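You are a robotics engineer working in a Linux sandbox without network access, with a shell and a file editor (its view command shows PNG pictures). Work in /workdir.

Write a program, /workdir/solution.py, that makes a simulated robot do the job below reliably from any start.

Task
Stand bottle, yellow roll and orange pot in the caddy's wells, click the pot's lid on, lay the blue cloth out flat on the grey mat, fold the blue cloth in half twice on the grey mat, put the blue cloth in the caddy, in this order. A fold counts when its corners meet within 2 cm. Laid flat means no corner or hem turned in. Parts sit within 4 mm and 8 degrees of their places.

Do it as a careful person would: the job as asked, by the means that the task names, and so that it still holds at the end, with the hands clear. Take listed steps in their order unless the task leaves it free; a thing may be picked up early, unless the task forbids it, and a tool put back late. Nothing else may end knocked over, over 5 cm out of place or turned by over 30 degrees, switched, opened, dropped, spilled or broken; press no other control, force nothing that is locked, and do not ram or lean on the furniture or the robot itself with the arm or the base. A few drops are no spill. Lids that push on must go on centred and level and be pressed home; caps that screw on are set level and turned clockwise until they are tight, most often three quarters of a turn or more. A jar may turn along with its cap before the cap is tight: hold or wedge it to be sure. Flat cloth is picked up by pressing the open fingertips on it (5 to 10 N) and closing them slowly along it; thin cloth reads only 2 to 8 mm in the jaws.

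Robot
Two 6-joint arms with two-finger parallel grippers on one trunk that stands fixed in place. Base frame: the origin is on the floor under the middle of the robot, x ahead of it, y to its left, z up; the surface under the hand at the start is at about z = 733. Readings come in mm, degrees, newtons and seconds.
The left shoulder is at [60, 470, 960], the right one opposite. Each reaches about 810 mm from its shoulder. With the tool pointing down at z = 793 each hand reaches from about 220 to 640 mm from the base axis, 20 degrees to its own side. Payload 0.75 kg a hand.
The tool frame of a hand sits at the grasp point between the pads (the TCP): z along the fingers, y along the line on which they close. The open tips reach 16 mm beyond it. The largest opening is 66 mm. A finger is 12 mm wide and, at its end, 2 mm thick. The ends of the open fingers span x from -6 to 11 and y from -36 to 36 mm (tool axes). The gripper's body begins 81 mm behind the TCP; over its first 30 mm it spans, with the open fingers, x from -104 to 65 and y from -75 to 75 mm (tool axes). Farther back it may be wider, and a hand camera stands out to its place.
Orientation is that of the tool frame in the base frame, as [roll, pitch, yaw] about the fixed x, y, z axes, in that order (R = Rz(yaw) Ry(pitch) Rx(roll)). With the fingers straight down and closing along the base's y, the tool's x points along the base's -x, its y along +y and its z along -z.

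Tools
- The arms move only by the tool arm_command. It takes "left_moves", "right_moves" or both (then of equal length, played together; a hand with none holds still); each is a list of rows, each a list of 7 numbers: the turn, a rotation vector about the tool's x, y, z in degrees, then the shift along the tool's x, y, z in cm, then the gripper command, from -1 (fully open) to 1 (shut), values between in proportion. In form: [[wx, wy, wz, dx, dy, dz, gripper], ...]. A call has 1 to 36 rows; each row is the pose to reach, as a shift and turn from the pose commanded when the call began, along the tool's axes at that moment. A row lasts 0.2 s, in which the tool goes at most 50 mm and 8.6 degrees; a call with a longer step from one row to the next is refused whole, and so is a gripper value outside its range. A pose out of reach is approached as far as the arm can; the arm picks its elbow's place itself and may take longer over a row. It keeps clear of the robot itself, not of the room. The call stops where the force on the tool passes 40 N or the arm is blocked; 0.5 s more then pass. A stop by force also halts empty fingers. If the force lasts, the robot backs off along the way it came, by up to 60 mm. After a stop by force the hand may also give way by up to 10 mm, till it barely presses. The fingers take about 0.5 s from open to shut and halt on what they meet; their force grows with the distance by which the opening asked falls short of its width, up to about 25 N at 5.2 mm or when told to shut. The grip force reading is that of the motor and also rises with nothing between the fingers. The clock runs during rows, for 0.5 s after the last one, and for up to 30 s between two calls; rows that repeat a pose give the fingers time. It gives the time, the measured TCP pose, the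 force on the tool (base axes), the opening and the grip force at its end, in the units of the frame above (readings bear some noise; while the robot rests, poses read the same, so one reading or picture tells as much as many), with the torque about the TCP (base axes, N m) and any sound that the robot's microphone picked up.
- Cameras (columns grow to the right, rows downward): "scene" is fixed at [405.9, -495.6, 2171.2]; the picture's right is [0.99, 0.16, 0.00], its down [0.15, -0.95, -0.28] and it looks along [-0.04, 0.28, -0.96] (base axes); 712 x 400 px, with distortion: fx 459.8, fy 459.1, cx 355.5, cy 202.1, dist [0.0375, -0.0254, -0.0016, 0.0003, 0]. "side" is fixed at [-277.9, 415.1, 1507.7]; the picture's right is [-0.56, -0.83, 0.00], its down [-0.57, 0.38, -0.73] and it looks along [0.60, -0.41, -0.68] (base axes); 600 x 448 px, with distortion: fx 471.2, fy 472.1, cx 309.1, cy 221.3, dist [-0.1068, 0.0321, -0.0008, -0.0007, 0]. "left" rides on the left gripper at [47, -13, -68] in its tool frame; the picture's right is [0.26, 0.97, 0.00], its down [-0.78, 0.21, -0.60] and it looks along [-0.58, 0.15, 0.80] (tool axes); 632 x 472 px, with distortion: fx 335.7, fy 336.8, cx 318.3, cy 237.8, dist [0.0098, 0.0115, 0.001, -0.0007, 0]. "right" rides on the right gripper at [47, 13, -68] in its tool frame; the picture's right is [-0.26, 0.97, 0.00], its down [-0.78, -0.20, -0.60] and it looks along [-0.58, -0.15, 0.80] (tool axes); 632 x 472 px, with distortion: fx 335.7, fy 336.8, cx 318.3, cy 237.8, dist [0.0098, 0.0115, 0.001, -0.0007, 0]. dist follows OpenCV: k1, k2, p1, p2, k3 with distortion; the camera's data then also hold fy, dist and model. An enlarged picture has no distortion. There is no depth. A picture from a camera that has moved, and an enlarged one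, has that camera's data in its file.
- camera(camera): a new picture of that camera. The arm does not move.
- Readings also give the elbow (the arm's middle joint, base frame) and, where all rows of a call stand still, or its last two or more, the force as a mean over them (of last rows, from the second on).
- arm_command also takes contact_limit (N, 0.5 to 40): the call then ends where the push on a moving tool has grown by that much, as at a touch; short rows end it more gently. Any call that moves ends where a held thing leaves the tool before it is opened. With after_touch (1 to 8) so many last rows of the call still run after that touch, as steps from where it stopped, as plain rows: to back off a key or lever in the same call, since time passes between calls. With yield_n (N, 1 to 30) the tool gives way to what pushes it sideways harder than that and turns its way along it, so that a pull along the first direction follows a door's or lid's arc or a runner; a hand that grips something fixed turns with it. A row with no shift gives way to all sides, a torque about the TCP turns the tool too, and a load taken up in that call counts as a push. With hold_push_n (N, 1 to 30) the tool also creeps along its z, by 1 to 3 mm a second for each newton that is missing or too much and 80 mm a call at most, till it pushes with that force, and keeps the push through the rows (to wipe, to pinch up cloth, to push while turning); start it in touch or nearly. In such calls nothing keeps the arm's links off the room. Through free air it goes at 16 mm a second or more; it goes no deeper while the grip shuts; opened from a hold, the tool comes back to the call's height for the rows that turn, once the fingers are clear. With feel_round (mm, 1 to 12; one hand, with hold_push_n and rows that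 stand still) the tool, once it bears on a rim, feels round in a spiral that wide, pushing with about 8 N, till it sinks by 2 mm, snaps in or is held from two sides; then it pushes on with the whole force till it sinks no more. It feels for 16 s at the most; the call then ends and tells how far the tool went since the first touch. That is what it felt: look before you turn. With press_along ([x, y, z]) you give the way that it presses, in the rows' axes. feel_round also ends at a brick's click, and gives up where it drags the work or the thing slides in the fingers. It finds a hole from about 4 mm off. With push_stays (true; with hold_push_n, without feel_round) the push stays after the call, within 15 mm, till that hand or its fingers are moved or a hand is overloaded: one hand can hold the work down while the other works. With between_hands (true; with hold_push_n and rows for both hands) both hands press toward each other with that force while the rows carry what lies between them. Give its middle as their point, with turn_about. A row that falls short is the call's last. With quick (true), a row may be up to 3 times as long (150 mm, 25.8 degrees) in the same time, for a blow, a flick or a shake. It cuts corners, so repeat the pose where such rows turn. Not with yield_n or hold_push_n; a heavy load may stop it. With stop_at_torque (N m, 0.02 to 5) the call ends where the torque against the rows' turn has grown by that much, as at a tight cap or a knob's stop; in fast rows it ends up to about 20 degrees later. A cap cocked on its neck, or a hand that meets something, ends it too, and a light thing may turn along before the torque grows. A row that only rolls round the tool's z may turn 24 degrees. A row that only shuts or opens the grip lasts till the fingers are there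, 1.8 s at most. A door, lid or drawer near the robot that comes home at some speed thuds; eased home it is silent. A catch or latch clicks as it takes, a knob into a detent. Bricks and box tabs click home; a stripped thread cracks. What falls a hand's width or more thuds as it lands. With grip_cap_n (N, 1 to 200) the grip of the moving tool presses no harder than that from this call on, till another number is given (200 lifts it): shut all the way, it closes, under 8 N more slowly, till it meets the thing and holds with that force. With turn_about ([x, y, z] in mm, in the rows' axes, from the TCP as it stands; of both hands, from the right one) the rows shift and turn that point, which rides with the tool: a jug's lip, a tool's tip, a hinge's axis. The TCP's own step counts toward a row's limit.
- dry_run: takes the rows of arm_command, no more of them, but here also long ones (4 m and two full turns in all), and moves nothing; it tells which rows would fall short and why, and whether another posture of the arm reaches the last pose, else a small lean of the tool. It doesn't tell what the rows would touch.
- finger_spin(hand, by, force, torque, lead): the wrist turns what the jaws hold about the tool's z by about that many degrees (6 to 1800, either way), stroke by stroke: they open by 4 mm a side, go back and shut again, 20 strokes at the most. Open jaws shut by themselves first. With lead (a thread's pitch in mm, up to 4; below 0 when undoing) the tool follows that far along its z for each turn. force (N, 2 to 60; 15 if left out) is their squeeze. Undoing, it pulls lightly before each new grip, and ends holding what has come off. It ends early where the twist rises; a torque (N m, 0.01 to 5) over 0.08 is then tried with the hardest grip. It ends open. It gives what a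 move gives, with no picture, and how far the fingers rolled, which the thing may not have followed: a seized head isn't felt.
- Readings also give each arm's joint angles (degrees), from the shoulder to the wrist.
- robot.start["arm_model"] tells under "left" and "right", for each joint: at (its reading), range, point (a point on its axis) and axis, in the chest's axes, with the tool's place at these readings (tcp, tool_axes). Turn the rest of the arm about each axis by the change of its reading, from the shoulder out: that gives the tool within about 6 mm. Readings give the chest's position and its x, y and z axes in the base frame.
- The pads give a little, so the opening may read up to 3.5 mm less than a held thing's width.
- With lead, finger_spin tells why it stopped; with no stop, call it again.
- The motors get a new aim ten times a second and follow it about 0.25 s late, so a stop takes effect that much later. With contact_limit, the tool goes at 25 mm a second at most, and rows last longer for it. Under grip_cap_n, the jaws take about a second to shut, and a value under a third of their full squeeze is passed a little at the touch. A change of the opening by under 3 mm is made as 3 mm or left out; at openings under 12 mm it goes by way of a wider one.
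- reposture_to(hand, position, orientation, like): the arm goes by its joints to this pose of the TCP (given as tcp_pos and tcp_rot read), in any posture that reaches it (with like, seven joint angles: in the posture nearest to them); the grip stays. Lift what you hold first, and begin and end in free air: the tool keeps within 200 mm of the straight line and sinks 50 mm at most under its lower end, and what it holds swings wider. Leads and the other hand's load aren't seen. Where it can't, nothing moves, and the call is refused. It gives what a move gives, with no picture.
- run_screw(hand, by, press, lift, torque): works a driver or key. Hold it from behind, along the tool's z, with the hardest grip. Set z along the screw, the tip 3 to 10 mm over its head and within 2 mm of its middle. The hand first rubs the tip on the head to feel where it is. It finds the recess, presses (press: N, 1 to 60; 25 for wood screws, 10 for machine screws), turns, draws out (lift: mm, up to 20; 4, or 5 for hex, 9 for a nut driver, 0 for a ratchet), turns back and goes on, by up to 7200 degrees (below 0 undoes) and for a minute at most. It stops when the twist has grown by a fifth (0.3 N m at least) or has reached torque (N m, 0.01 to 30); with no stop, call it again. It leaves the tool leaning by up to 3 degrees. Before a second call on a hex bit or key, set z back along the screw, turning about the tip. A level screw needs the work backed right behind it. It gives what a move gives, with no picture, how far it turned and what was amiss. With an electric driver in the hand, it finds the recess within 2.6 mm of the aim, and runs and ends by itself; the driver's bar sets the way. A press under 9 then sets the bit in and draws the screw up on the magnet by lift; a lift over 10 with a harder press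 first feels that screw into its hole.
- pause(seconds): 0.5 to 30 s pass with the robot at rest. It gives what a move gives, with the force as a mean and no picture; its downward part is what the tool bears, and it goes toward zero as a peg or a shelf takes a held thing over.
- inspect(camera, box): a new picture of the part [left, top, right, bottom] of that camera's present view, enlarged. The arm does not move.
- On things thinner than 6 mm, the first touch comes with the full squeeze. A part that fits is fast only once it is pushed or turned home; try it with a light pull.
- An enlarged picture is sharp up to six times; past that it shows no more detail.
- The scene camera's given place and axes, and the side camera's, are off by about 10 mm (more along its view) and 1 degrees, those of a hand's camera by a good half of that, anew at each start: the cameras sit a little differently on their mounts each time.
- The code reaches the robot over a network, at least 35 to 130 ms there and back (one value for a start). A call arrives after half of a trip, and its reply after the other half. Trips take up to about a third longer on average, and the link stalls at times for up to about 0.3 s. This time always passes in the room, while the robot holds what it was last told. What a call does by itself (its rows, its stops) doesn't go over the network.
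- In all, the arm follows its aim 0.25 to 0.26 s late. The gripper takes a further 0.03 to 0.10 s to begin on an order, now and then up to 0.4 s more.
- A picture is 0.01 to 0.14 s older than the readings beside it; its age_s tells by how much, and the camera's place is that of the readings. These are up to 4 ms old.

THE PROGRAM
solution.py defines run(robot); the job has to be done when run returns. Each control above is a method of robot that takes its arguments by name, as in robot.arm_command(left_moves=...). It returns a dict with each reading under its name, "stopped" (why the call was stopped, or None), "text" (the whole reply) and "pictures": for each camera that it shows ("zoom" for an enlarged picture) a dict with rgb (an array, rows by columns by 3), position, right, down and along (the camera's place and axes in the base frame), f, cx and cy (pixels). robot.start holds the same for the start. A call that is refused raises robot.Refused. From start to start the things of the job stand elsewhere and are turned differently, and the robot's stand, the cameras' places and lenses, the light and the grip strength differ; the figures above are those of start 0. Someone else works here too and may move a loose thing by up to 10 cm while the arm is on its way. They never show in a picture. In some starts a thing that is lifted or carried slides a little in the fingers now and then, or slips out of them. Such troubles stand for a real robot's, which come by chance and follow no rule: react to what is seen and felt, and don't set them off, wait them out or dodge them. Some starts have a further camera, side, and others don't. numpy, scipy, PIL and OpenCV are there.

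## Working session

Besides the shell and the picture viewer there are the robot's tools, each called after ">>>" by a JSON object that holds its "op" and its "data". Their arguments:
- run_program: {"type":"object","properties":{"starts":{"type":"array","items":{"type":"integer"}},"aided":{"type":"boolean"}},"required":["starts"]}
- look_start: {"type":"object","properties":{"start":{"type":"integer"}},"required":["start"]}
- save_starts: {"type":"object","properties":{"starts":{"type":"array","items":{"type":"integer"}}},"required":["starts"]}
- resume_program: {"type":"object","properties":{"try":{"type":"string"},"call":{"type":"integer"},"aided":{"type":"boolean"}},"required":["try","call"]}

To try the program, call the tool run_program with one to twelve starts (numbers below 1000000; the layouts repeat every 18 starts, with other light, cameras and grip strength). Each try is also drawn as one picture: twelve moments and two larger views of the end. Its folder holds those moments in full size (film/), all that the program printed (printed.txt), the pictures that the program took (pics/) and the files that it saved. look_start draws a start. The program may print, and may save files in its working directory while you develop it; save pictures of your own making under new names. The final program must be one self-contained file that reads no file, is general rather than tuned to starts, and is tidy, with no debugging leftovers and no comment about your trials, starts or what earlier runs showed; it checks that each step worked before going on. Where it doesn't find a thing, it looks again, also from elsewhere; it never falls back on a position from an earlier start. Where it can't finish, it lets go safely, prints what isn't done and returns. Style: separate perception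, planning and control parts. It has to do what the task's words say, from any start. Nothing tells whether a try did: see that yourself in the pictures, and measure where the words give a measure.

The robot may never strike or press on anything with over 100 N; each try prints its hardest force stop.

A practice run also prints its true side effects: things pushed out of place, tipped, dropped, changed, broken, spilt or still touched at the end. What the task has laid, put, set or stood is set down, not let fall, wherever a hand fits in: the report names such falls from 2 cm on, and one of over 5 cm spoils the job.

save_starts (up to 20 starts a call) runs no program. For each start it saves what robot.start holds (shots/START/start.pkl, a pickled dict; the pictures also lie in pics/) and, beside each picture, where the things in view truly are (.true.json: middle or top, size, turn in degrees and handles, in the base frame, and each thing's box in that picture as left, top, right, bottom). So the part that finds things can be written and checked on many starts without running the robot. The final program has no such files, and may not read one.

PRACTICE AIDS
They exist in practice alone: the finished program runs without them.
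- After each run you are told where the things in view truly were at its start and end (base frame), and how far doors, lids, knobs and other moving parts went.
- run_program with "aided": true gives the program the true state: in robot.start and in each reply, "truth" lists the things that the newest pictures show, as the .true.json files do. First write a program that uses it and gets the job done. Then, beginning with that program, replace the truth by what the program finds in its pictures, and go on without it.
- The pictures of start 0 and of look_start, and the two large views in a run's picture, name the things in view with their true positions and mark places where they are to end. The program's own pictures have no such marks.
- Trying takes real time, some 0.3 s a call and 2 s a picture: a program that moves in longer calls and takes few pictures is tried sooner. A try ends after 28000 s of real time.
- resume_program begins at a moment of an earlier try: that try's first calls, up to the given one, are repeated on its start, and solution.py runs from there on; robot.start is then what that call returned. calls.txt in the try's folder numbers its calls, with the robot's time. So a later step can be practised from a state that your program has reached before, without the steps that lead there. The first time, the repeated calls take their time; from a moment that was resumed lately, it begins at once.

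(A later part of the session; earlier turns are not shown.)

```bash
cd /workdir && cat src/45_cloth_planning.py | tail -n +331
```

```text
                cost, pinches = self._pair(lay, [(point, hem_jaws(self.cloth, point, unit(inset)))
                                                 for point in (first + inset, last - inset)])
                best = cheapest([best, (cost + doubt, lay.by(pinches))])
        return best[1]

    def _by_slant(self):
        """By a point far along a hem from a true corner, and by the end of the cloth opposite that corner."""
        cloth, best, slants = self.cloth, NO_PLAN, []
        for corner, sense in itertools.product(cloth.corners(125), (1, -1)):
            hem, head = cloth.straight(corner, sense)[:150], cloth.farthest_from(corner.point)
            span = norm(head.point - corner.point)
            trailed = self.kinds[-1] != "tip" or corner.point[1] < head.point[1]
            if trailed and corner.angle > 55 and len(hem) > 55 and span > 275:
                doubt = 0.6 * max(abs(corner.angle - 90) - 8, 0) + 0.4 * (150 - len(hem)) + 0.3 * max(380 - span, 0)
                slants.append((doubt, (hem, head)))
        for doubt, (hem, head) in by_cost(slants):
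            if doubt < best[0]:
                lay = Lay("slant", flat_place(self.mat) + (95, 30), 0.0, 265, 60)
                cost, pinches = self._pair(lay, [(hem[-12], hem_jaws(cloth, hem[-12], unit(hem[-1] - hem[8]))),
                                                 (head.point, tip_jaws(cloth, head, self.misses))])
                best = cheapest([best, (cost + doubt, lay.by(pinches))])
        return best[1]

    def _by_tip(self):
        """By the tip that looks most like a true corner; the right hand only brings the cloth into the left one's reach."""
        cloth = self.cloth
        tips = cloth.corners() + [cloth.corner_at(index) for index in range(0, len(cloth.outline), 60)]
        for arm in self.arms:
            plans = by_cost((cost + 0.6 * abs(tip.angle - 85) + 0.2 * tip.point[1], pinch) for tip in tips for cost, pinch in
                            plan_pinches(arm, tip_jaws(cloth, tip, self.misses), bearing(tip.inward), self.obstacles, 1))
            pinches = [pinch for _, pinch in plans[:1 + self.misses // 2]][-1:]
            if pinches and arm.side > 0:
                return Lay("tip", np.array([390.0, min(self.mat.centre[1] + 430, 400)]), 90.0, 400, 105).by(pinches)
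            if pinches:
                return self._fetching(pinches)
        return None

    def _fetching(self, pinches):
        return Lay("fetch", np.array([400.0, self.mat.centre[1] + 60]), 90.0, 260, 0).by(pinches)

    def _by_face(self):
        """From within its outline, where no hem can be reached."""
        cloth = self.cloth
        spots = [spot for spot in (cloth.centre + plan_grid((-90, -90), (91, 91), 30)).reshape(-1, 2) if cloth.depth(spot) > 18]
        jaws = [(0.3 * norm(spot - cloth.centre), AcrossJaws(spot, heading(way), 34.0))
                for spot in spots for way in range(30 * self.misses, 30 * self.misses + 180, 60)]
        plans = [plan for arm in self.arms for plan in plan_pinches(arm, jaws, 0.0, self.obstacles, 1)]
        return self._fetching([cheapest(plans)[1]]) if plans else None


# =============================================================================
# Planning: folding the cloth
# =============================================================================

def near_edge(mat):
    """How near to the robot cloth may lie on the mat with room for the hands before it."""
    return max(mat.centre[0] - 165, 295)


class Fold:
    """Both hands take the near side by its ends, draw the cloth in, and turn that side over on to the far one.

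    Layers that have met don't slide on each other, so the arch's height decides where the crease comes to lie.
    Sides and lifts are kept as pairs: for the left hand's end, then for the right hand's.
    """

    # Stops of the arch, by the layers held: how far before the target side the tips are, and how high.
    ARCHES = {1: ((132, 114), (90, 96), (53, 63), (28, 32), (13, 8)),
              2: ((132, 118), (90, 99), (53, 66), (28, 35), (14, 11))}
    DRAWN = (208, 140)
    INSIDE = 2.0

    def __init__(self, quad, layers, mat):
        self.quad, self.layers = quad, layers
        self.source, self.target = np.array(quad.side(3)), np.array(quad.side(1)[::-1])
        self.across = unit(self.target.mean(0) - self.source.mean(0))
        self.target += self.across * (near_edge(mat) + 10 + HALF_SIDE - self.target[:, 0].mean())
        self.lifts, self.pinches = np.zeros(2), None

    def plan(self, arms, obstacles):
        """Choose the pinches, the hands of the second fold with their slim sides together; whether there are any."""
        along, choices, second = unit(self.source[1] - self.source[0]), [], self.layers == 2
        for end, (arm, corner, inward) in enumerate(zip(arms, self.source, (along, -along))):
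            jaws = hem_jaws(self.quad.cloth, corner + CORNER_INSET * inward, inward)
            pinches = plan_pinches(arm, jaws, bearing(inward) + 180 * second, obstacles)
            choices.append([(cost * (2 - end), pinch) for cost, pinch in pinches])
        self.pinches = plan_pair(*choices, lambda pinches: self._is_possible(Bar(pinches, obstacles)))[1]
        return self.pinches is not None

    def _is_possible(self, bar):
        self.drawing_stops(bar), self.arch_stops(bar)
        return bar.room > 3

    @property
    def way(self):
        return bearing(self.target[1] - self.target[0]) + 90

    def outward(self, end):
        return unit(self.target[end] - self.target[1 - end])

    def _over_target(self, bar):
        """Where the bar's middle belongs on the target side; the second fold is reckoned from its open, left end alone."""
        edge = np.mean([pinch.jaws.edge for pinch in bar.pinches], 0)
        places = [self.target[end] - (edge - self.source[end]) @ unit(self.source[1 - end] - self.source[end]) * self.outward(end)
                  for end in (0, 1)]
        return places[0] if self.layers == 2 else np.mean(places, 0) - self.INSIDE * self.outward(0)

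    def drawing_stops(self, bar):
        back, height = self.DRAWN
        return [bar.poses(bar.middle, MAT_Z + 70, bar.way),
                bar.poses(self._over_target(bar) - back * self.across, MAT_Z + height, bar.way)]

    def arch_stops(self, bar):
        arch, stops = self.ARCHES[self.layers], []
        for back, height in arch:
            last = height == arch[-1][1]
            poses = bar.poses(self._over_target(bar) - back * self.across, MAT_Z + height, self.way, SWEEP * last)
            rises = self.lifts * (not last) * height / arch[0][1]
            stops.append({arm: shifted(poses[arm], rise * UP) for arm, rise in zip(bar.arms, rises)})
        return stops

    def plan_combing(self, arms, obstacles):
        """Strokes that lay the cloth's own corners down again where the jaws have left them curled."""
        strokes = []
        for end in range(3 - self.layers):
            way = -unit(self.outward(end) + heading(self.way))
            plans = plan_pinches(arms[end], [(0.0, CombJaws(16.0, self.target[end], way))], bearing(-self.outward(end)), obstacles, 1)
            strokes += [stroke for _, stroke in plans]
        return strokes

    def aim_again(self, cloth):
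        """Take the target side from the outline of what still lies on the mat, where that shows it whole."""
        along = unit(self.target[1] - self.target[0])
        side = cloth.line_near(self.target[0] + 25 * along, self.target[1] - 25 * along, 45)
        corners = []
        for point in self.target:
            point = crossing(side, (point, self.across))
            corners.append(crossing(side, cloth.line_near(point - 15 * self.across, point - 55 * self.across, 35)))
        if (abs(norm(corners[1] - corners[0]) - norm(self.target[1] - self.target[0])) < 20
                and all(abs(cloth.depth(corner)) < 12 for corner in corners)):
            self.target = np.array(corners)

    def follow(self, offsets):
        """Move the target's ends by what the hands' cameras saw: so far ahead and so far outward."""
        self.target = self.target + [ahead * heading(self.way) + out * self.outward(end)
                                     for end, (ahead, out) in enumerate(np.nan_to_num(offsets))]


def is_folded(quad, sides):
    """Whether the outline is that of even layers with such a length along x and along y."""
    excess = quad.lengths - np.tile(sides, 2)
    return -9 < excess.min() and excess.max() < 11 and quad.blunt.max() < 13 and quad.waviness < 10 and quad.skew < 8


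def is_packed(quad):
    """Whether the outline is still that of the twice folded cloth, after it has been handled."""
    return 0.21 < quad.cloth.spread < 0.3 and quad.blunt.max() < 18 and quad.waviness < 14


class Turn:
    """Both hands slide the half-folded cloth a quarter round, which brings its left end before the robot."""

    def __init__(self, arms, quad, goal, obstacles):
        self.arms, self.obstacles = arms, obstacles
        self.start, self.goal, self.yaws, self.lean = quad.corners.mean(0), goal, (0, 0), 0
        self.yaw = bearing(quad.corners[0] - quad.corners[3]) + 90
        self.angle = 91 - self.yaw
        far = np.clip(550 - goal[0], 35, 75)
        self.spots = (142 - far / 2, -far)

    def poses(self, share):
        yaw, middle = self.yaw + share * self.angle, self.start + share * (self.goal - self.start)
        poses = {}
        for arm, spot, turn in zip(self.arms, self.spots, self.yaws):
            tips = at_height(middle + spot * (1 + 0.02 * share) * heading(yaw + 90), CLOTH_Z)
            poses[arm] = holding_pose(arm, tips, yaw + turn, self.lean * heading(arm.kinematics.azimuth(tips)), self.obstacles)
        return poses

    def stops(self, count=25):
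        return [self.poses(share) for share in np.linspace(0, 1, count)]

    def _cost(self, stance):
        self.yaws, self.lean = stance
        stops = self.stops(5)
        room = min(min(room_between(list(stop.values())), *(self.obstacles.hand_clearance(pose, 0) for pose in stop.values()),
                       *map(trunk_clearance, stop.values())) for stop in stops)
        wound = [np.array([arm.kinematics.wound_yaw(stop[arm]) for stop in stops]) for arm in self.arms]
        lean = max(norm(yaw_and_lean(pose)[1]) for stop in stops for pose in stop.values())
        return np.inf if room < 5 or np.abs(np.diff(wound)).max() > 90 else lean + self.lean - min(room, 20)

    def plan(self):
        """Choose how the hands stand to the cloth; whether they can make the turn."""
        stances = itertools.product(itertools.product(range(0, 360, 90), repeat=2), (8, 18))
        cost, (self.yaws, self.lean) = cheapest((self._cost(stance), stance) for stance in stances)
        return cost < np.inf


def plan_turn(arms, quad, mat, obstacles):
    """A turn to the place nearest to the robot's middle that leaves room for the second fold."""
    def serves(middle):
        strip = Cloth(middle + rectangle(HALF_SIDE, HALF_SIDE / 2))
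        return Fold(Quad(strip), 2, mat).plan(arms, obstacles)

    for y in (0, 15, 30, 45, 60, -15):
        goal = np.array([near_edge(mat) + HALF_SIDE + 5, y])
        turn = Turn(arms, quad, goal, obstacles)
        if abs(y - mat.centre[1]) < 95 and serves(goal - (0, 12)) and turn.plan():
            return turn
    return None


# =============================================================================
# Planning: laying the folded cloth in the tray
# =============================================================================

class Brink:
    """An edge of the mat. On the table beside it, the fingertips run below all layers of a corner that juts over."""

    JUT = 32.0
    BESIDE = 11.0

    def __init__(self, arm, mat, turn, obstacles):
        self.arm, self.obstacles, self.outward = arm, obstacles, heading(mat.yaw + turn)
        self.middle = mat.centre + MAT_SIDE / 2 * self.outward

    def _pinch_at(self, corner):
        """The cost of the pinch on a corner that juts over to there, its camera on the outer side, and the pinch."""
        jut = (corner - self.middle) @ self.outward
        jaws = AcrossJaws(corner - min(jut - self.BESIDE, self.JUT - self.BESIDE) * self.outward, -self.outward, FULL_OPENING)
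        pinches = [Pinch(self.arm, jaws, bearing(self.outward), lean) for lean in sorted(range(-24, 41, 4), key=abs)]
        return next(((abs(pinch.lean), pinch) for pinch in pinches if pinch.is_possible(self.obstacles)), NO_PLAN)

    def plan_pinch(self, centre, corner):
        """The pinch on the corner if it juts over as it should, or None."""
        square = abs(wrap(bearing(corner - centre) - bearing(self.outward))) < 12
        return self._pinch_at(corner)[1] if square and -5 < (corner - self.middle) @ self.outward - self.JUT < 8 else None

    def _shove(self, centre, corner, goal):
        """Stops for open fingertips in the cloth's middle: to a place short of the brink, round, and on to it."""
        angle, yaw = wrap(bearing(self.outward) - bearing(corner - centre)), self.arm.kinematics.azimuth(centre)
        last = goal - norm(corner - centre) * self.outward
        short = last - min(45, abs(angle)) * self.outward
        marks = np.array([(*centre, yaw), (*short, yaw), (*short, yaw + angle), (*last, yaw + angle)])
        steps = np.concatenate([marks[:1]] + [np.linspace(a, b, 2 + int(norm((b - a) / (10, 10, 5))))[1:] for a, b in zip(marks, marks[1:])])
        return [holding_pose(self.arm, at_height(step, CLOTH_Z + 3), step[2], np.zeros(2), self.obstacles) for step in steps]

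    def shoves(self, centre, corner):
        """Ways to bring the corner over the brink where there is room to pinch it, each with its cost."""
        for along in range(-130, 131, 10):
            goal = self.middle + along * left_of(self.outward) + self.JUT * self.outward
            room = self.obstacles.clearance(at_height([goal], CLOTH_Z))
            cost = self._pinch_at(goal)[0] if room > 4 else np.inf
            if cost < np.inf:
                poses = self._shove(centre, corner, goal)
                if all(self.arm.kinematics.reaches(pose) for pose in poses[::4]):
                    cost += 3 * norm(yaw_and_lean(poses[-1])[1]) + 0.3 * max(abs(along) - 80, 0) + max(20 - room, 0)
                    yield cost + 0.05 * norm(goal - corner), ([{self.arm: pose} for pose in poses], self.outward)


class Stowing:
    """One hand carries the folded cloth by its four corners, and draws it in over a corner of the tray, which opens it out."""

    HANGING = 200.0
    # Stops of the way in: how far beyond the tray's middle the tips are, and how high over its floor.
    WAY_IN = ((-170, 200), (-95, 155), (-10, 82), (38, 44), (73, 21), (84, 7))

    def __init__(self, pinch, caddy, way, obstacles):
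        self.pinch, self.arm, self.way, self.obstacles = pinch, pinch.arm, way, obstacles
        self.places = [caddy.point(TRAY_CENTRE, FLOOR_Z + height) + at_height(beyond * heading(way), 0)
                       for beyond, height in self.WAY_IN]
        self.lean = min(range(0, 33, 4), key=lambda lean: lean - 6 * min(self._room(lean), 8))
        self.stroke = Pinch(self.arm, AcrossJaws(self.places[-1][:2] - 3 * heading(way), -heading(way), 48.0), way, self.lean)

    def _pose(self, tips, yaw, lean=0.0):
        return holding_pose(self.arm, tips, yaw, lean * heading(yaw), self.obstacles)

    def _room(self, lean):
        return min(self.obstacles.hand_clearance(self._pose(place, self.way, lean), 20) for place in self.places[-3:])

    def way_over(self):
        """Peel the cloth off the mat and carry it, hanging clear of all, to the outside of the tray."""
        jaws, start = self.pinch.jaws, self.places[0][:2]
        over = jaws.held + 95 * jaws.inward
        high = self.obstacles.top(np.linspace(over, start, 12), 75).max() + self.HANGING
        return [{self.arm: self._pose(at_height(xy, high), yaw)} for xy, yaw in ((over, self.pinch.yaw), (start, self.way))]

    def way_in(self):
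        return [{self.arm: self._pose(place, self.way, self.lean * min(k / 3, 1))} for k, place in enumerate(self.places)]

    def cost(self):
        arm = self.arm
        poses = [stop[arm] for stop in self.way_over() + self.way_in()]
        if not all(arm.kinematics.reaches(pose) and trunk_clearance(pose) > 0 for pose in poses):
            return np.inf
        lean = max(norm(yaw_and_lean(pose)[1]) for pose in poses)
        turn = arm.kinematics.wound_yaw(poses[1]) - arm.kinematics.wound_yaw(poses[0])
        cramped = max(0.0, 5 - self._room(self.lean)) + max(0.0, 7 - self.obstacles.wall_clearance(self.places[0][None]) / 10)
        return lean + 0.05 * abs(turn) + 0.03 * norm(self.places[0][:2] - self.pinch.jaws.held) + 5 * cramped


def plan_stowing(pinch, caddy, obstacles):
    """The easiest stowing that comes in over a corner away from the wells, or None."""
    wells = bearing(caddy.point((0, 0)) - caddy.point(TRAY_CENTRE))
    plans = [Stowing(pinch, caddy, wells + turn, obstacles) for turn in (45, -45)]
    return cheapest([NO_PLAN] + [(plan.cost(), plan) for plan in plans])[1]


def overhang(cloth, caddy):
    """How far the cloth's outline goes beyond the tray's floor."""
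    return np.abs(apply(inverse(caddy.pose), at_height(cloth.outline, 0))[:, :2] - TRAY_CENTRE).max() - TRAY_HALF
```

```bash
cd /workdir && cat src/30_cloth_sight.py
```

```text
# =============================================================================
# Perception: the cloth's outline
# =============================================================================

CLOTH_SIDE = 293.0
CLOTH_Z = 735.0


class Corner:
    """A point of an outline, with the ways that the outline goes on from it."""

    def __init__(self, index, point, ahead, behind):
        self.index, self.point = index, point
        self.angle = (bearing(behind) - bearing(ahead)) % 360
        self.inward = heading(bearing(ahead) + self.angle / 2)


class Cloth:
    """The cloth as it shows from above: its outline runs anticlockwise, a point every mm."""

    def __init__(self, outline):
        closed = np.concatenate([outline, outline[:1]])
        gone = np.concatenate([[0], np.cumsum(np.linalg.norm(np.diff(closed, axis=0), axis=1))])
        self.outline = np.stack([np.interp(np.arange(0, gone[-1]), gone, closed[:, k]) for k in (0, 1)], 1)
        moments = cv2.moments(self.outline.astype(np.float32))
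        self.centre = np.array([moments["m10"], moments["m01"]]) / moments["m00"]
        self.spread = moments["m00"] / CLOTH_SIDE ** 2

    def depth(self, xy):
        """How far the point lies inside the outline."""
        return cv2.pointPolygonTest(self.outline.astype(np.float32), (float(xy[0]), float(xy[1])), True)

    def entry(self, xy, way):
        """Where the line through xy enters the cloth."""
        steps = np.arange(-25.0, 40.0)
        inside = [self.depth(xy + step * way) > 0 for step in steps]
        return xy + steps[np.argmax(inside)] * way if any(inside) else xy

    def corner_at(self, index, span=30):
        near = self.outline[(index + np.arange(-span, span + 1)) % len(self.outline)]
        ahead, behind = (unit(part.mean(0) - near[span]) for part in (near[-span // 2:], near[:span // 2]))
        return Corner(index, near[span], ahead, behind)

    def corners(self, widest=135.0, span=22):
        """The outline's points, sharpest first."""
        ahead, behind = (np.roll(self.outline, shift, 0) - self.outline for shift in (-span, span))
        angles = np.degrees(np.arctan2(*behind.T[::-1]) - np.arctan2(*ahead.T[::-1])) % 360
        angles = ndimage.gaussian_filter1d(angles, 1.5, mode="wrap")
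        sharpest = (angles == ndimage.minimum_filter1d(angles, span + 1, mode="wrap")) & (angles < widest)
        return sorted((self.corner_at(index) for index in np.flatnonzero(sharpest)), key=lambda corner: corner.angle)

    def between(self, first, last):
        """The outline from one corner on to another."""
        return np.roll(self.outline, -first.index, 0)[:(last.index - first.index) % len(self.outline) + 1]

    def straight(self, corner, sense):
        """The outline from a corner on, anticlockwise for a sense of 1, as far as it runs straight."""
        points = self.outline[(corner.index + sense * np.arange(int(CLOTH_SIDE))) % len(self.outline)]
        for count in range(30, len(points), 3):
            if np.abs((points[8:count] - points[8]) @ left_of(unit(points[count] - points[8]))).max() > 4.5:
                break
        return points[:count - 6]

    def farthest_from(self, point):
        return self.corner_at(np.linalg.norm(self.outline - point, axis=1).argmax())

    def line_near(self, start, end, within):
        """A point and the direction of the straight line that best fits the outline beside a stretch."""
        along, offsets = unit(end - start), self.outline - start
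        beside = (np.abs(offsets @ along - norm(end - start) / 2) < norm(end - start) / 2)
        beside &= np.abs(offsets @ left_of(along)) < within
        if beside.sum() < 10:
            return start, along
        line = cv2.fitLine(self.outline[beside].astype(np.float32), cv2.DIST_HUBER, 1.5, 0.01, 0.01).ravel()
        return line[2:].astype(float), line[:2] * np.sign(line[:2] @ along)


def crossing(first, second):
    (a, along_a), (b, along_b) = first, second
    slant = along_a @ left_of(along_b)
    return a + along_a * ((b - a) @ left_of(along_b)) / slant if abs(slant) > 0.1 else (a + b) / 2


class Quad:
    """Four straight sides fitted to an outline; the corners run anticlockwise from the near right one."""

    def __init__(self, cloth):
        self.cloth = cloth
        box = cv2.boxPoints(cv2.minAreaRect(cloth.outline.astype(np.float32))).astype(float)
        corners = np.array(sorted(box, key=lambda corner: (bearing(corner - box.mean(0)) + 180) % 360))
        self.corners = np.roll(corners, -corners.sum(1).argmin(), 0)
        for within in (45, 25, 15):
            lines = [cloth.line_near(a + 0.12 * (b - a), b + 0.12 * (a - b), within)
                     for a, b in map(self.side, range(4))]
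            self.corners = np.array([crossing(lines[k - 1], lines[k]) for k in range(4)])
        self.corners = np.array([self._sharpened(k) for k in range(4)])
        self.lengths = np.array([norm(b - a) for a, b in map(self.side, range(4))])
        ways = [bearing(b - a) for a, b in map(self.side, range(4))]
        self.skew = max(abs(wrap(ways[k] - ways[k - 1] - 90)) for k in range(4))
        self.blunt = np.array([-cloth.depth(corner) for corner in self.corners])
        self.waviness = max(abs(cloth.depth(point)) for k in range(4) for point in np.linspace(*self.side(k), 21)[2:-2])

    def side(self, k):
        """Side 0 is the right one, 1 the far one, 2 the left one and 3 the near one."""
        return self.corners[k % 4], self.corners[(k + 1) % 4]

    def dents(self):
        """Where the outline falls short of each corner and each side: by how much, the point and the way in."""
        dents = [(blunt, corner, unit(self.corners.mean(0) - corner)) for blunt, corner in zip(self.blunt, self.corners)]
        for a, b in map(self.side, range(4)):
            point = min(np.linspace(a, b, 21)[2:-2], key=self.cloth.depth)
            dents.append((-self.cloth.depth(point), point, left_of(unit(b - a))))
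        return dents

    def _sharpened(self, k):
        """The corner where the ends of its two sides would meet, unless a part of it is missing."""
        corner = self.corners[k]
        ways = [unit(self.corners[(k + step) % 4] - corner) for step in (1, -1)]
        nearer = crossing(*[self.cloth.line_near(corner + 22 * way, corner + 75 * way, 15) for way in ways])
        return nearer if norm(nearer - corner) < 9 else corner


def cloth_field(view):
    """An image that is over 1 on the blue cloth, in light and shade alike."""
    image = balanced(view)
    return (image[..., 2] - image[..., 0]) / (image[..., 2] + 0.04) * (colour_field(view, "blue") > 0.3) / 0.36


def find_corner(view, near, ahead, outward, z=CLOTH_Z):
    """How far a corner's hem lies ahead of the point and its side outward of it; nan for what doesn't show."""
    steps = np.arange(-45.0, 45.0, 0.5)
    pixels = view.project(at_height(near + steps[:, None, None] * ahead + steps[:, None] * outward, z))
    shown = view.shows(pixels)
    blue = ndimage.binary_opening(shown & (sample(cloth_field(view), pixels) > 1), iterations=2)

    def border(blue, shown, start, end):
        last = len(steps) - 1 - blue[::-1].argmax(0)
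        bare = shown[np.minimum(last + 4, len(steps) - 1), np.arange(len(steps))] & (last < len(steps) - 4)
        good = blue.any(0) & bare & (steps > start) & (steps < end)
        return float(np.median(steps[last[good]])) if good.sum() > 6 else np.nan

    side = border(blue.T, shown.T, -12, 12)
    hem = border(blue, shown, np.nan_to_num(side) - 40, np.nan_to_num(side) - 6)
    return np.array([hem, border(blue.T, shown.T, hem - 13, hem - 3)])


def cloth_share(view, points):
    """The share of the points that the picture shows on blue cloth."""
    pixels = view.project(points)
    shown = view.shows(pixels)
    return float((sample(cloth_field(view), pixels)[shown] > 1).mean()) if shown.any() else 0.0


def find_cloth(view, low, high, z=CLOTH_Z):
    """The largest blue patch of the part of the plan, or None."""
    plan, grid = plan_image(view, cloth_field(view), low, high, 1.0, z)
    patches, count = ndimage.label(ndimage.binary_opening(plan > 1, iterations=2))
    sizes = np.bincount(patches.ravel(), minlength=2)[1:]
    if sizes.max() < 0.08 * CLOTH_SIDE ** 2:
        return None
    patch = ndimage.binary_dilation(patches == sizes.argmax() + 1, iterations=3, mask=plan > 1)
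    fine = cv2.resize(cv2.GaussianBlur(patch.astype(np.float32), (0, 0), 1.0), None, fx=3, fy=3)
    contours = cv2.findContours((fine > 0.45).astype(np.uint8), cv2.RETR_EXTERNAL, cv2.CHAIN_APPROX_NONE)[0]
    outline = grid[0, 0] + (max(contours, key=len)[:, 0, ::-1] - 1) / 3
    outline = ndimage.gaussian_filter1d(outline, 2.0, axis=0, mode="wrap")
    return Cloth(outline if cv2.contourArea(outline.astype(np.float32), True) > 0 else outline[::-1])
```

```bash
cd /workdir && ls && ls dev | tr '\n' ' ' && cat dev/cw.py && cat dev/multi.py && cat dev/rec.py
```

```text
build.py
cl.sh
dev
last.sh
m2.sh
montage.py
pics
runs
seq.sh
shots
solution.py
sp.sh
src
src_bak1
src_bak2
src_bak3
src_bak4
src_bak5
src_bak6
src_bak7
src_bak8
src_bak9
start0
__pycache__ a1.py a10.py a11.py a2.py base.py calib.py calib2.py cl.py cl2.py cl3.py cl4.py crop.py cw.py drift.py drift2.py ds.pkl ds.py e1.py e10.py e11.py e12.py e2.py e20.py e21.py e22.py e23.py e24.py e25.py e26.py e3.py e30.py e31.py e32.py e33.py e34.count e34.py e35.count e35.py e36.count e36.py e37.count e37.py e38.count e38.py e39.count e39.py e4.py e40.count e40.py e41.py e42.py e43.py e44.count e44.py e45.count e45.py e46.count e46.py e47.py e48.count e48.py e49.count e49.py e5.py e50.py e51.py e52.py e53.py e54.py e55.py e6.py e60.py e61.py e62.py e63.py e64.py e65.count e65.py e66.py e67.py e68.count e68.py e69.count e69.py e7.py e70.count e70.py e71.py e72.py e73.py e74.py e75.count e75.py e76.count e76.py e77.py e78.py e79.py e8.py e80.py e81.count e81.py e82.count e82.py e83.count e83.py e84.count e84.py e85.py e86.py e87.py e88.py e89.py e9.py e90.py ed.py fingers.py fm.py full.py fw.py hang.py hooks.py hv.py lay18.py layouts.py lv.py meas.py ms.py multi.py multi_old.py oh.py rec.py sol.py stiff.py t1.py t10.py t11.py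 t2.py t3.py t30.py t31.py t32.py t33.py t4.py t40.py t41.py t42.py t43.py t5.py t50.py t51.py t6.py t60.py t61.py t62.py t7.py t8.py t9.py util.py v45.py v46.py zc.py def true_corners(rig, mat):
    c = rig.robot.thing('blue cloth') if rig.robot.truth else None
    if not c: return None, None
    m = SHOT.setdefault('mat', None) or rig.robot.thing('grey mat') or next((t for t in rig.robot.start['truth'] if t['name'] == 'grey mat'), None)
    SHOT['mat'] = m
    if not m: return np.array(c['own_corners']), c['lies_open']
    return apply(mat.pose @ inverse(plan_pose(m['top'], 0)), c['own_corners']), c['lies_open']
SHOT = {}
def watch_cloth(rig, mat):
    g = globals(); g['print'] = lambda *a: log(rig.robot.n, *a); n = itertools.count(); old = find_cloth
    def fc(view, low, high, *a, **k):
        r = old(view, low, high, *a, **k)
        if high[1] - low[1] > 700 and r: SHOT['wide'] = view; return r
        name = '%03d' % rig.robot.n; save_view(view, 'v_' + name); SHOT['name'] = name
        lo, hi = np.array([215, mat.centre[1]-230]), np.array([mat.centre[0]+225, mat.centre[1]+470]); P = plan_grid(lo, hi, 1.0); im = 0
        for v in (SHOT.get('wide', view), view):
            px = v.project(at_height(P, 735)).astype(np.float32); part = cv2.remap(v.rgb, px[...,0], px[...,1], cv2.INTER_CUBIC)
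            im = np.where(v.inside(px)[..., None], part, im)
        im = np.ascontiguousarray(im[::-1, ::-1, ::-1]).clip(0,255).astype(np.uint8); U = lambda q: (int(hi[1]-q[1]), int(hi[0]-q[0])); SHOT['U'] = U
        C, op = true_corners(rig, mat)
        if C is not None:
            for k_, q in enumerate(C):
                u = U(view.on_plane(view.project(q), 735)); cv2.circle(im, u, 2, (0,0,255), -1); cv2.putText(im, 'ABCD'[k_], (u[0]+4,u[1]-4), 0, .6, (0,0,255), 2)
        if mat.centre[1] > -900 and r is not None and r.outline[:,1].max() < mat.centre[1]+225:
            im = im[:, 245:]; U0 = U; SHOT['U'] = lambda q: (U0(q)[0]-245, U0(q)[1]); im = np.ascontiguousarray(im)
        SHOT['im'] = im; cv2.imwrite('a_' + name + '.png', im)
        t = ''
        if r:
            q = Quad(r); t = 'spread %.2f diam %.0f' % (r.spread, np.linalg.norm(r.outline[::3,None]-r.outline[::3],axis=2).max())
            if r.spread > .75 or SHOT.get('folding'): t += ' len %s skew %.0f blunt %s wav %.1f c %s' % (q.lengths.round(), q.skew, q.blunt, q.waviness, (q.corners.mean(0)-mat.centre).round())
        if C is not None and SHOT.get('folding'): t += ' gaps %s' % np.array([norm(a-b) for a, b in itertools.combinations(C, 2)]).round()
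        log('LOOK', name, op, t, *([C.astype(int).tolist()] if SHOT.get('folding') and C is not None else []))
        return r
    g['find_cloth'] = fc
    def mark(pinches):
        if 'im' not in SHOT: return
        for p in pinches:
            j = p.jaws; a, b = (SHOT['U'](j.middle(j.opening) + s*j.way*j.opening/2) for s in (1, -1)); cv2.line(SHOT['im'], a, b, (0,255,255) if p.arm.side > 0 else (0,255,0), 2)
        cv2.imwrite('a_' + SHOT['name'] + '.png', SHOT['im'])
    def pn(r, h, ps, *a):
        mark(ps); return ['%s y%d l%d -> %.1f' % (p.arm.name[0], wrap(p.yaw), p.lean, p.arm.opening) for p in ps]
    wrap_log(None, 'cloth_share', lambda r, v, *a: (save_view(v, 'p_%03d' % rig.robot.n), '%.2f' % r)[1:])
    wrap_log(ClothHands, 'pinch', pn)
    wrap_log(SpreadPlanner, 'plan_combing', lambda r, *a: (mark([r]), r.arm.name, r.lean)[1:] if r else None)
    wrap_log(SpreadPlanner, 'plan', lambda r, s, *a: (r.kind, len(r.pinches), r.along.round(), 'stalled', s.stalled))
    wrap_log(ClothHands, 'stretch', lambda r, h, bar, *a: ('%.0f' % bar.length,) if a[-1] else None)
    wrap_log(ClothHands, 'carry', lambda r, h, *a: None if r else ('LOST', rig.left.opening, rig.right.opening))
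def resume(robot, path):
    rig, more = load_state(robot, path); mat = Mat(*more['mat']); table = Table(rig, mat); table.caddy = Caddy(more['caddy'], PARTS)
    watch_cloth(rig, mat); return rig, mat, table, ClothWork(rig, table)
def keep_state(rig, table, name): save_state(rig, name, mat=(table.mat.centre, table.mat.yaw), caddy=table.caddy.pose)
def side_shot(rig, name, pts, cam='side'):
    if cam in rig.fixed_views: save_view(rig.close_up(pts, cam), 'a_%03d' % rig.robot.n + name)
def near_shot(rig, p, r=100, name='s', cam='side'):
    side_shot(rig, name, box_points((p[0]-r,p[0]+r),(p[1]-r,p[1]+r),(max(p[2]-r*1.4,733),p[2]+r/4),1000), cam)
def counter(name):
    p = '/workdir/dev/' + name + '.count'; k = int(open(p).read()) if os.path.exists(p) else 0; open(p, 'w').write(str(k+1)); return k

def hshot(rig, arm, tag=''):
    v = rig.hand_view(arm); cv2.imwrite('a_%03d%s.png' % (rig.robot.n, tag), v.rgb[60:330, 110:530, ::-1].astype(np.uint8))
def tc(work, tag):
    work.rig.robot.camera(camera='scene'); C = true_corners(work.rig, work.mat)[0]; log('   ', tag, C.round().astype(int).tolist())
def quiet_look(work):
    f, SHOT['folding'] = SHOT.get('folding'), 0; q = Quad(work.look()); SHOT['folding'] = f; os.remove('a_%s.png' % SHOT['name']); return q
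def watch_folds(work, shots=1):
    rig = work.rig; old = Fold.aim_again
    def aim(s, cloth):
        was = s.target.copy(); old(s, cloth); log('     aim', (s.target - was).round().tolist(), '->', s.target.round().tolist())
        if shots < 2: os.remove('a_%s.png' % SHOT['name'])
        if shots > 1: near_shot(rig, (rig.left.tips + rig.right.tips) / 2, 170, 'm')
    Fold.aim_again = aim
    wrap_log(None, 'find_corner', lambda r, v, *a: save_view(v, 'c_%03d' % rig.robot.n))
    wrap_log(ClothWork, '_follow', lambda r, w, f, bar: (rig.robot.n, r.tolist(), 'lifts', f.lifts, 'tgt', f.target.round().tolist(), 'tips', [a.tips.round().tolist() for a in bar.arms]))
def rebase(rig):
    for a in rig.arms: rig.reposture(a, park_pose(a))
def tray_shot(work,tag='t'):
    rig=work.rig; c=work.table.caddy.point(TRAY_CENTRE); P=box_points((c[0]-130,c[0]+130),(c[1]-130,c[1]+130),(735,770),1000)
    side_shot(rig,tag,P,'scene'); C=true_corners(rig,work.mat)[0]; log('TRAY',np.array([norm(a-b) for a, b in itertools.combinations(C, 2)]).round(),(apply(inverse(work.table.caddy.pose),C)-(0,-35,0)).round().tolist())
def tipshot(rig, arm, tag=''):
    v = rig.fixed_views['scene']; r = rig.robot.inspect(camera=arm.name, box=[218, 95, 418, 245]); im = r['pictures']['zoom']['rgb'][..., ::-1].astype(np.uint8)
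    im = cv2.resize((255*(im/255.)**.7).astype(np.uint8), (400, 300), interpolation=cv2.INTER_AREA); cv2.putText(im, tag, (5, 290), 0, .7, (0, 0, 255), 2); cv2.imwrite('t_%03d.png' % rig.robot.n, im)

def plan_shot(rig,mat,lo,hi,tag,name=None):
    v=rig.close_up(box_points((lo[0],hi[0]),(lo[1],hi[1]),(735,735),1000)); P=plan_grid(lo,hi,.6); px=v.project(at_height(P,738)).astype(np.float32)
    save_view(v,'w_%03d'%rig.robot.n)
    im=np.ascontiguousarray(cv2.remap(v.rgb,px[...,0],px[...,1],cv2.INTER_CUBIC)[::-1,::-1,::-1]).clip(0,255).astype(np.uint8)
    C=true_corners(rig,mat)[0]
    for q in ([] if C is None else C):
        q=v.on_plane(v.project(q),738); cv2.circle(im,(int((hi[1]-q[1])/.6),int((hi[0]-q[0])/.6)),2,(0,0,255),-1)
    cv2.putText(im,tag,(5,im.shape[0]-8),0,.6,(0,0,255),2); cv2.imwrite('t_%03d.png'%rig.robot.n,im); return C
exec(open('/workdir/dev/cw.py').read())
import json
_run=run; _cal=calibrate; TURNS=20; ROUNDS=3; LATE=2300
def rec(kind,**k):
    with open('rec.jsonl','a') as f: f.write(json.dumps(dict(kind=kind,n=SHOT['rig'].robot.n,round=SHOT.get('round'),**{a:np.asarray(b).round(1).tolist() if isinstance(b,np.ndarray) else b for a,b in k.items()}))+'\n')
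def run(robot):
    robot=Spy(robot); g=globals(); t0=time.time()
    def cal(rig):
        mat=_cal(rig); watch_cloth(rig,mat); SHOT['rig']=rig; SHOT['M']=mat; return mat
    g['calibrate']=cal
    TC=lambda: true_corners(SHOT['rig'],SHOT['M'])[0]
    def T(kind,**k): robot.camera(camera='scene'); rec(kind,C=TC(),tips=np.array([a.tips for a in SHOT['rig'].arms]),open=[a.opening for a in SHOT['rig'].arms],**k)
    def look_rec(w,kind,**k):
        q=Quad(w.look()); rec(kind,C=TC(),quad=q.corners,view=SHOT['name'],blunt=q.blunt,wav=float(q.waviness),**k); return q
    old=Fold.aim_again
    def aim(s,cloth):
        was=s.target.copy(); old(s,cloth); log('     aim',(s.target-was).round().tolist()); os.remove('a_%s.png'%SHOT['name'])
        rec('drawn',C=TC(),target=s.target,tips=np.array([a.tips for a in SHOT['rig'].arms]),open=[a.opening for a in SHOT['rig'].arms],layers=s.layers,edges=np.array([p.jaws.edge for p in s.pinches]),source=s.source,way=float(s.way))
    Fold.aim_again=aim
    wrap_log(None,'find_corner',lambda r,v,*a:save_view(v,'c_%03d'%robot.n))
    wrap_log(ClothWork,'_follow',lambda r,w,f,bar:(robot.n,r.tolist(),f.lifts))
    rel=ClothHands.release
    def release(h,arms,along,*a):
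        f=SHOT.pop('fold',None); s=SHOT.pop('stowing',None)
        if f:
            c=f.target.mean(0); hw=norm(f.target[0]-f.target[1])/2+35
            C=plan_shot(h.rig,SHOT['M'],c-(180,hw),c+(40,hw),'held'); rec('held',C=C,target=f.target,tips=np.array([a.tips for a in arms]),lifts=f.lifts,layers=f.layers,view='w_%03d'%robot.n)
        if s: T('in',way=float(s.way),lean=int(s.lean),place=s.places[-1])
        rel(h,arms,along,*a)
        if f: T('released',layers=f.layers)
        if s: T('let')
    ClothHands.release=release
    fo=ClothWork._fold
    def _fold(w,f): SHOT['fold']=f; return fo(w,f)
    ClothWork._fold=_fold
    def folded(w,sides):
        kind={(HALF_SIDE,CLOTH_SIDE):'fold1',(CLOTH_SIDE,HALF_SIDE):'turned'}.get(sides,'fold2')
        q=look_rec(w,kind); C=TC(); d=np.sort([norm(a-b) for a,b in itertools.combinations(C,2)]); gap=d[-1] if kind=='fold2' else d[1]
        log('RESULT',kind,'%.0f'%gap,'judged',is_folded(q,sides)); return q if gap<(32 if kind=='fold2' else 24) else None
    ClothWork._folded=folded
    sw=ClothHands.stow
    def stow(h,s): SHOT['stowing']=s; return sw(h,s)
    ClothHands.stow=stow
    sl=ClothHands.slide
    def slide(h,stops,opening=0.0):
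        sl(h,stops,opening)
        if opening: T('shoved',goal=apply(stops[-1][h.rig.right],TIPS))
    ClothHands.slide=slide
    cs=cloth_share
    def share(v,P):
        r=cs(v,P); T('check',share=r,view='p_%03d'%robot.n,across=len(P)<500); return r
    g['cloth_share']=share
    pn=ClothHands.pinch
    def pinch(h,ps,*a):
        r=pn(h,ps,*a); rec('pinch',ok=bool(r),view=SHOT['name'],ps=[dict(arm=p.arm.name,edge=p.jaws.edge.tolist(),way=p.jaws.way.tolist(),depth=p.jaws.depth,yaw=float(p.yaw),lean=int(p.lean),got=SHOT['got'].get(p.arm.name)) for p in ps]); return r
    ClothHands.pinch=pinch
    lo=Rig.lift_off
    def lift_off(r,poses): lo(r,poses); SHOT.setdefault('got',{}).update({a.name:a.opening for a in poses})
    Rig.lift_off=lift_off
    def pack(w):
        for n in range(ROUNDS):
            try:
                SHOT['round']=n; SHOT['folding']=0; keep_state(w.rig,w.table,'heap%d'%n); q=w.spread(TURNS); keep_state(w.rig,w.table,'flat%d'%n); SHOT['folding']=1
                rec('flat',C=TC(),quad=q.corners,view=SHOT['name'],open=true_corners(w.rig,w.mat)[1])
                q=w.fold_twice(q)
                if q:
                    keep_state(w.rig,w.table,'folded%d'%n); r=w.stow(q); q=look_rec(w,'stowed',caddy=w.table.caddy.pose.round(3).tolist(),ok=bool(r))
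                    log('RESULT stow %.0f'%max(norm(a-b) for a,b in itertools.combinations(TC(),2)),r,'overhang %.0f'%overhang(q.cloth,w.table.caddy))
            except Mishap as m: log('Stopped: MISHAP',m)
            if time.time()-t0>LATE: break
    ClothWork.pack=pack
    pc=pack_caddy
    def pk(*a):
        try: pc(*a)
        except Exception:
            import traceback; log(traceback.format_exc()); raise
    g['pack_caddy']=pk
    _run(robot); log('END',robot.n,round(time.time()-t0))
import json,glob,sys,numpy as np,itertools
sys.path.insert(0,'/workdir/dev')
from sol import *
np.set_printoptions(precision=0,suppress=True,linewidth=220)
def rounds(run):
    for d in sorted(glob.glob('/workdir/runs/%s_start*'%run),key=lambda d:int(d.split('start')[1])):
        R={}
        for l in open(d+'/rec.jsonl'):
            r=json.loads(l); r={k:np.array(v) if isinstance(v,list) else v for k,v in r.items()}; R.setdefault(r['round'],{}).setdefault(r['kind'],[]).append(r)
        for k,v in R.items(): yield d,d.split('start')[1]+'.%s'%k,v
gap=lambda C:max(norm(a-b) for a,b in itertools.combinations(C,2))
I=lambda x:str(np.round(x).astype(int).tolist()).replace(' ','')
```

```bash
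cd /workdir && python3 dev/ms.py 106 2>&1 | cut -c1-260 | head -70; grep -n "class Stowing" -A75 src_bak9/45_cloth_planning.py | head -130
```

```text
48F 
   411: .27t .36t .38t .53sl .62S+ .84S-x .83S- .96C .95sl .60S+ .99C |582| 1=25 t=24 o0- o0- o2- o0-x o4+ 2=154 
   699: .24t .28t .43tx .43t .45t .37slRRRx .37sl .54S+x .56S+x .56S+x .57t .49slx .48sl .70S+ |928| 1=22 t=22 o0+ 2=20 s=39? 
   1012: .26f .45t .48t .55t .52sl .64S+ .99S+ .98C .99C .99S+x |1173| 1=19 t=18
49 
   386: .19t .32sl .28S+ .99C .99S- |470| 1=11 t=11 o2+ 2=18 s=28? 
   552: .25fx .25f .39t .38tx .38sl .56sl .41t .36sl .80S- .99C .99S- .99C |735| 1=20? t=21? o3- o1- o1+ 2=20 s=14 
   838: .25f .43t .31slRRRx .31slx .31t .42tx .42tx .42tx .42t .31t .37t .29tx .29t .45slRRRRR .41t .54sl 1096 Stopped: the cloth could not be laid flat. Not in the c
50 
   407: .20tx .20t .39tx .39t .43sl .70S+x .71S+x .71S+ |533| 1=14 t=13 o1+ 2=15 s=15? 
   630: .26t .37t .38t .50sl .69S+ .99S- .99S+ .98C .99S- |775| 1=10? t=11? o1+ 2=25? s=28 
   879: .27fRRRx .27f .44t .41tx .42t .45sl .66S+ .99C .98C |1015| 1=11 t=10
51 
   363: .25t .40sl .80S- .00C .00S- .00C .00S+ .99C .00C .00S- |518| 1=4 t=4 o2+ 2=58? 
   579: .29t .21tx .21t .40sl .82S- .99C |666| 1=5 t=3 o4- o2 o1- o1+ 2=9 s=30 
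   775: .26f .43t .39slx .39slx .39sl .44sl .44S+ .45sl .48slx .48sl .48t .40t .33t .44t .45sl .63S+ 1036 Stopped: the cloth could not be laid flat. Not in the c
52RRRRR 
   420: .20t .38sl .98C .98S- .00C |493| 1=21 t=22 o2+ 2=17RRRRR s=28? 
   578: .13f .37t .38t .49sl .39sl .38t .41sl .58S+!! .99C .99C .99C .98C .98S+ .00C .99S+x |810| 1=21 t=20 o1- o0- o3- o0-x o3+ 2=17RRRRR s=33? 
   942: .14f!! .51tx .51t .38tx .38tx .37t .33tx .33tx .34t .54t .43sl .53S+ .00S- |1138| 1=20 t=20
53 
   646: .21t .35tx .36slx .35t .43sl .66S+ .90S- |757| 1=13 t=13 o3+ 2=23 s=80? 
   845: .21f .36t .42slRRR .45slx .47slx .47sl .55S+ .00C |973| 1=10 t=10 o3- o1- o1- o3-x o0+ 2=17 s=38? 
   1103: .28f .42t .39t .33t .64S+ .86S- .99C .99S- |1233|FFF 1=197?
54 
   426: .24tRRRx .23t .37t .35slx .35sl .78S- |534| 1=9 t=6 o3+ 2=15 s=16 
   640: .24f .36tx .36t .48t .43sl .43S+ .44sl .40tx .41tx .41t .42sl .70S+ .99C .99S- |867| 1=11 t=11 o3+ 2=32? s=47 
   974: .27f .33t .33t .55sl .63S+ .86S- .98C .98C .99S+ .00C .00S+x .01S+! |1166| 1=14 t=13
55 
   551: .24t .52t .36slx .35sl .63S+x .63S+ .94S-x .94C .96S- .98C .98S+ .97C .97S- |753| 1=8 t=8 o2- o2- o1+ 2=15 s=43? 
   854: .19fx .19f .39t .43sl .40sl .39t .36t .48sl .56S+ .53sl .46sl .81S- .00C |1071| 1=8 t=8? o3+ 2=41?
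56 
   370: .18t .49sl .41sl .41t .38tx .37tx .38sl .47S+ .34sl .37S+ .40sl .39sl .61S+ |600| 1=11 t=10 o1+ 2=18 s=20 
   687: .24f .21t .29t .34sl .28slx .29sl .36S+ .95C .94S+x .95S+ .98C .98S+ |888| 1=23 t=22 o1- o3- o4+ 2=23? s=32
57 
   393: .23tx .23tx .23t .48sl .51S+ .00C |480|x 1=8 t=8 o4- o1- o1- o0-x 
   577: .48t .36t .39t .44sl .64S+ .00C .00C .99S-x .95S- |711| 1=7 t=6 o3+ 2=9 s=19 
   812: .24fRRRRRRRRRR .22fRRRRRRRRR .22fRRRRRRRRRRRR .24fRRRRRRRRRxR .24fRRRRRRRRR .10fRRRRRRRRR .20fRRRRRRRRRR .21fRRRRRRRRRRxR .11fRRRRRRRRRR .20fRRRRRRRRRxR .19fRRRRRRRRR .14fRRRRRRRRRxR .15fRRRRRRRRRRxR .15fRRRRRRRRRxR .15fRRRRRRRRRxR .15fRRRRRRRRRR 1105 
58 
   412: .27t .28sl .48S+x .50sl .38t .49sl .48sl .62S+ .00S- |566| 1=10 t=9 o2- o0+ 2=18? s=39? 
   668: .27f .36t .42slx .42sl .52S+ .84S- .99S- |784| 1=26 
   806: .50t!! .20t .44t .49slx .53slx .52t .34sl .53S+ .98C .98S- |969| 1=25 t=25
59 
   434: .22tx .23tx .23t .38tx .37tx .36t .30tx .30t .38slx .39slx .40sl .65S+ .98C .98S- |652| 1=11 t=12 o3- o3+ 2=26 s=38? 
   748: .14f .34tx .34t .44t .46t .52sl .77S- .99C .99S- .99C .98S+ .98C .99C .98S- |942| 1=7 t=7 o4+ 2=13 s=64? 
   1023: .28f .51t .47slx .49sl .69S+ .97C .97S+ .98C .99S+x .97C .98S+ .97C .98S+x .96C .97S+ |1244| 1=20 t=20
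548:class Stowing:
549-    """One hand takes the folded cloth where the creases of its two halves lie on each other, and draws it in over a rim.
550-
551-    Held there, no crease can roll, so the corners stay together.
552-    """
553-
554-    DEPTH = 30.0
555-    HANGING = 150.0
556-    # Stops of the way in: how far beyond the tray's middle the tips are, and how high over its floor.
557-    WAY_IN = ((-135, 150), (-85, 122), (-25, 72), (20, 40), (42, 20), (50, 10))
558-
559-    def __init__(self, pinch, caddy, way, obstacles):
560-        self.pinch, self.arm, self.way, self.obstacles = pinch, pinch.arm, way, obstacles
561-        self.yaw = way + pinch.yaw - bearing(-pinch.jaws.way)
562-        self.places = [caddy.point(TRAY_CENTRE, FLOOR_Z + height) + at_height(beyond * heading(way), 0)
563-                       for beyond, height in self.WAY_IN]
564-        leans = [ahead * heading(way) + aside * heading(way + 90) for ahead in (0, 12, 24) for aside in (0, 12, -12)]
565-        self.lean = min(leans, key=lambda lean: norm(lean) - 6 * min(self._room(lean), 8))
566-
567-    def _stop(self, tips, yaw, lean=np.zeros(2)):
568-        return {self.arm: holding_pose(self.arm, tips, yaw, lean, self.obstacles)}
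569-
570-    def _room(self, lean):
571-        return min(self.obstacles.hand_clearance(self._stop(place, self.yaw, lean)[self.arm], 20) for place in self.places[-3:])
572-
573-    def way_over(self):
574-        """Peel the cloth off the mat and carry it, hanging clear of all, to the outside of the tray."""
575-        jaws, yaw, start = self.pinch.jaws, self.pinch.yaw, self.places[0][:2]
576-        high = self.obstacles.top(np.linspace(jaws.held + 60 * jaws.way, start, 12), 80).max() + self.HANGING
577-        return [self._stop(at_height(jaws.held + 30 * jaws.way, MAT_Z + 70), yaw, self.pinch.lean * heading(yaw)),
578-                self._stop(at_height(jaws.held + 60 * jaws.way, high), yaw), self._stop(at_height(start, high), self.yaw)]
579-
580-    def way_in(self):
581-        return [self._stop(place, self.yaw, self.lean * min(k / 3, 1)) for k, place in enumerate(self.places)]
582-
583-    def cost(self):
584-        arm = self.arm
585-        poses = [stop[arm] for stop in self.way_over() + self.way_in()]
586-        if not all(arm.kinematics.reaches(pose) and trunk_clearance(pose) > 0 for pose in poses):
587-            return np.inf
588-        lean = max(norm(yaw_and_lean(pose)[1]) for pose in poses)
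589-        turn = arm.unwound(self.yaw, poses[3]) - arm.unwound(self.pinch.yaw, self.pinch.pose())
590-        cramped = max(0.0, 5 - self._room(self.lean)) + max(0.0, 7 - self.obstacles.wall_clearance(self.places[0][None]) / 10)
591-        return lean + 0.05 * abs(turn) + 0.03 * norm(self.places[0][:2] - self.pinch.jaws.held) + 5 * cramped
592-
593-
594-def plan_stowing(arm, quad, caddy, obstacles):
595-    """The easiest stowing that doesn't come from the side of the wells, or None."""
596-    first, last = quad.side(0)
597-    inward = left_of(unit(last - first))
598-    jaws = [(0.0, WadJaws(quad.cloth.entry((first + last) / 2, inward), inward, Stowing.DEPTH))]
599-    wells = bearing(caddy.point((0, 0)) - caddy.point(TRAY_CENTRE))
600-    pinches = plan_pinches(arm, jaws, arm.kinematics.azimuth(at_height(first, 0)), obstacles)
601-    each_way_round = {pinch.yaw: (cost, pinch) for cost, pinch in reversed(pinches)}.values()
602-    plans = [(cost, Stowing(pinch, caddy, wells + turn, obstacles)) for cost, pinch in each_way_round for turn in (0, 90, -90)]
603-    return cheapest([NO_PLAN] + [(cost + plan.cost(), plan) for cost, plan in plans])[1]
604-
605-
606-def overhang(cloth, caddy):
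607-    """How far the cloth's outline goes beyond the tray's floor."""
608-    return np.abs(apply(inverse(caddy.pose), at_height(cloth.outline, 0))[:, :2] - TRAY_CENTRE).max() - TRAY_HALF
609-
610-
```

```bash
cd /workdir && ls runs | tail -45 | tr '\n' ' '; for r in 100 101 102 103 104 105; do echo "== $r"; ls -d runs/${r}_*; grep -h "TRAY\|RESULT\|variant" runs/${r}_*/printed.txt | cut -c1-220 | head; done; cat dev/e83.py; grep -n "class WadJaws" -A25 src_bak9/45_cloth_planning.py
```

```text
097_start40 098_start40 099_start40 100_start40 101_start40 102_start40 103_start40 104_start40 105_start40 106_start48 106_start49 106_start50 106_start51 106_start52 106_start53 106_start54 106_start55 106_start56 106_start57 106_start58 106_start59 107_start40 108_start40 109_start40 110_start40 111_start40 112_start40 113_start40 114_start40 115_start40 116_start40 117_start40 118_start40 119_start60 119_start62 119_start63 119_start64 119_start67 119_start70 119_start71 119_start72 119_start73 119_start74 119_start75 119_start77 == 100
runs/100_start40
== 101
runs/101_start40
== 102
runs/102_start40
== 103
runs/103_start40
== 104
runs/104_start40
== 105
runs/105_start40
exec(open('/workdir/dev/cw.py').read())
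V=[[('far',20,3.0),('far',20,3.0),('far',20,2.3),('far',20,3.7),('far',18,1.6),('diag',22,3.0),('diag',22,2.3)]]
def run(robot):
    rig,mat,table,work=resume(robot,'/workdir/runs/107_start40/folded0.pkl'); rebase(rig); H=work.hands; a=rig.left; ob=table.obstacles()
    v=counter('e83')
    def TC(): rig.robot.camera(camera='scene'); return true_corners(rig,mat)[0][[1,2,3,0]]
    for dr,depth,h0 in V[v%len(V)]:
        q=quiet_look(work); O=q.corners[2]; ax,ay=unit(q.corners[3]-O),unit(q.corners[1]-O)
        pt,way={'diag':(O,unit(ax+ay)),'far':(O+18*ay,ax),'side':(O+28*ax,ay)}[dr]
        j=Jaws(q.cloth.entry(pt,way),way,depth); j.THICKNESS=h0
        p=plan_pinches(a,[(0,j)],-40,ob)[0][1]; F=inverse(plan_pose(j.edge,bearing(way),734)); C0=TC()
        H._close([p],880); op=a.opening; rig.lift_off({a:p.lifted_pose()}); C1=TC(); tips=a.tips
        tipshot(rig,a,'%s %d %.1f'%(dr,depth,h0))
        H.put_back([p]); C2=TC(); G=lambda C:'%.0f'%max(norm(x-y) for x,y in itertools.combinations(C,2)); I=lambda C:apply(F,C).round().astype(int).tolist()
        log(dr,depth,h0,'lean',p.lean,'open',op,'\n  before',I(C0),G(C0),'\n  lifted',I(C1),G(C1),'tips',I(tips),'\n  after ',I(C2),G(C2))
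    park(rig); plan_shot(rig,mat,q.corners.mean(0)-110,q.corners.mean(0)+110,'end')
72:class WadJaws(Jaws):
73-    """Jaws that gather all layers at a creased side of the folded cloth."""
74-
75-    THICKNESS = 4.35
76-
77-    @property
78-    def held(self):
79-        return self.anchor
80-
81-    def roll(self, opening):
82-        return self.level(opening)
83-
84-
85-class FaceJaws(WadJaws):
86-    """Jaws that raise a pleat in the midst of the cloth."""
87-
88-    THICKNESS = 0.0
89-
90-
91-class CombJaws(Jaws):
92-    """Jaws that open instead: the inner finger pins the cloth, and the outer one strokes out what is turned in."""
93-
94-    def __init__(self, dent, point, way):
95-        super().__init__(point + dent * way, way, dent + 8)
96-        self.opening = min(2 * dent + 24, 62)
97-
```

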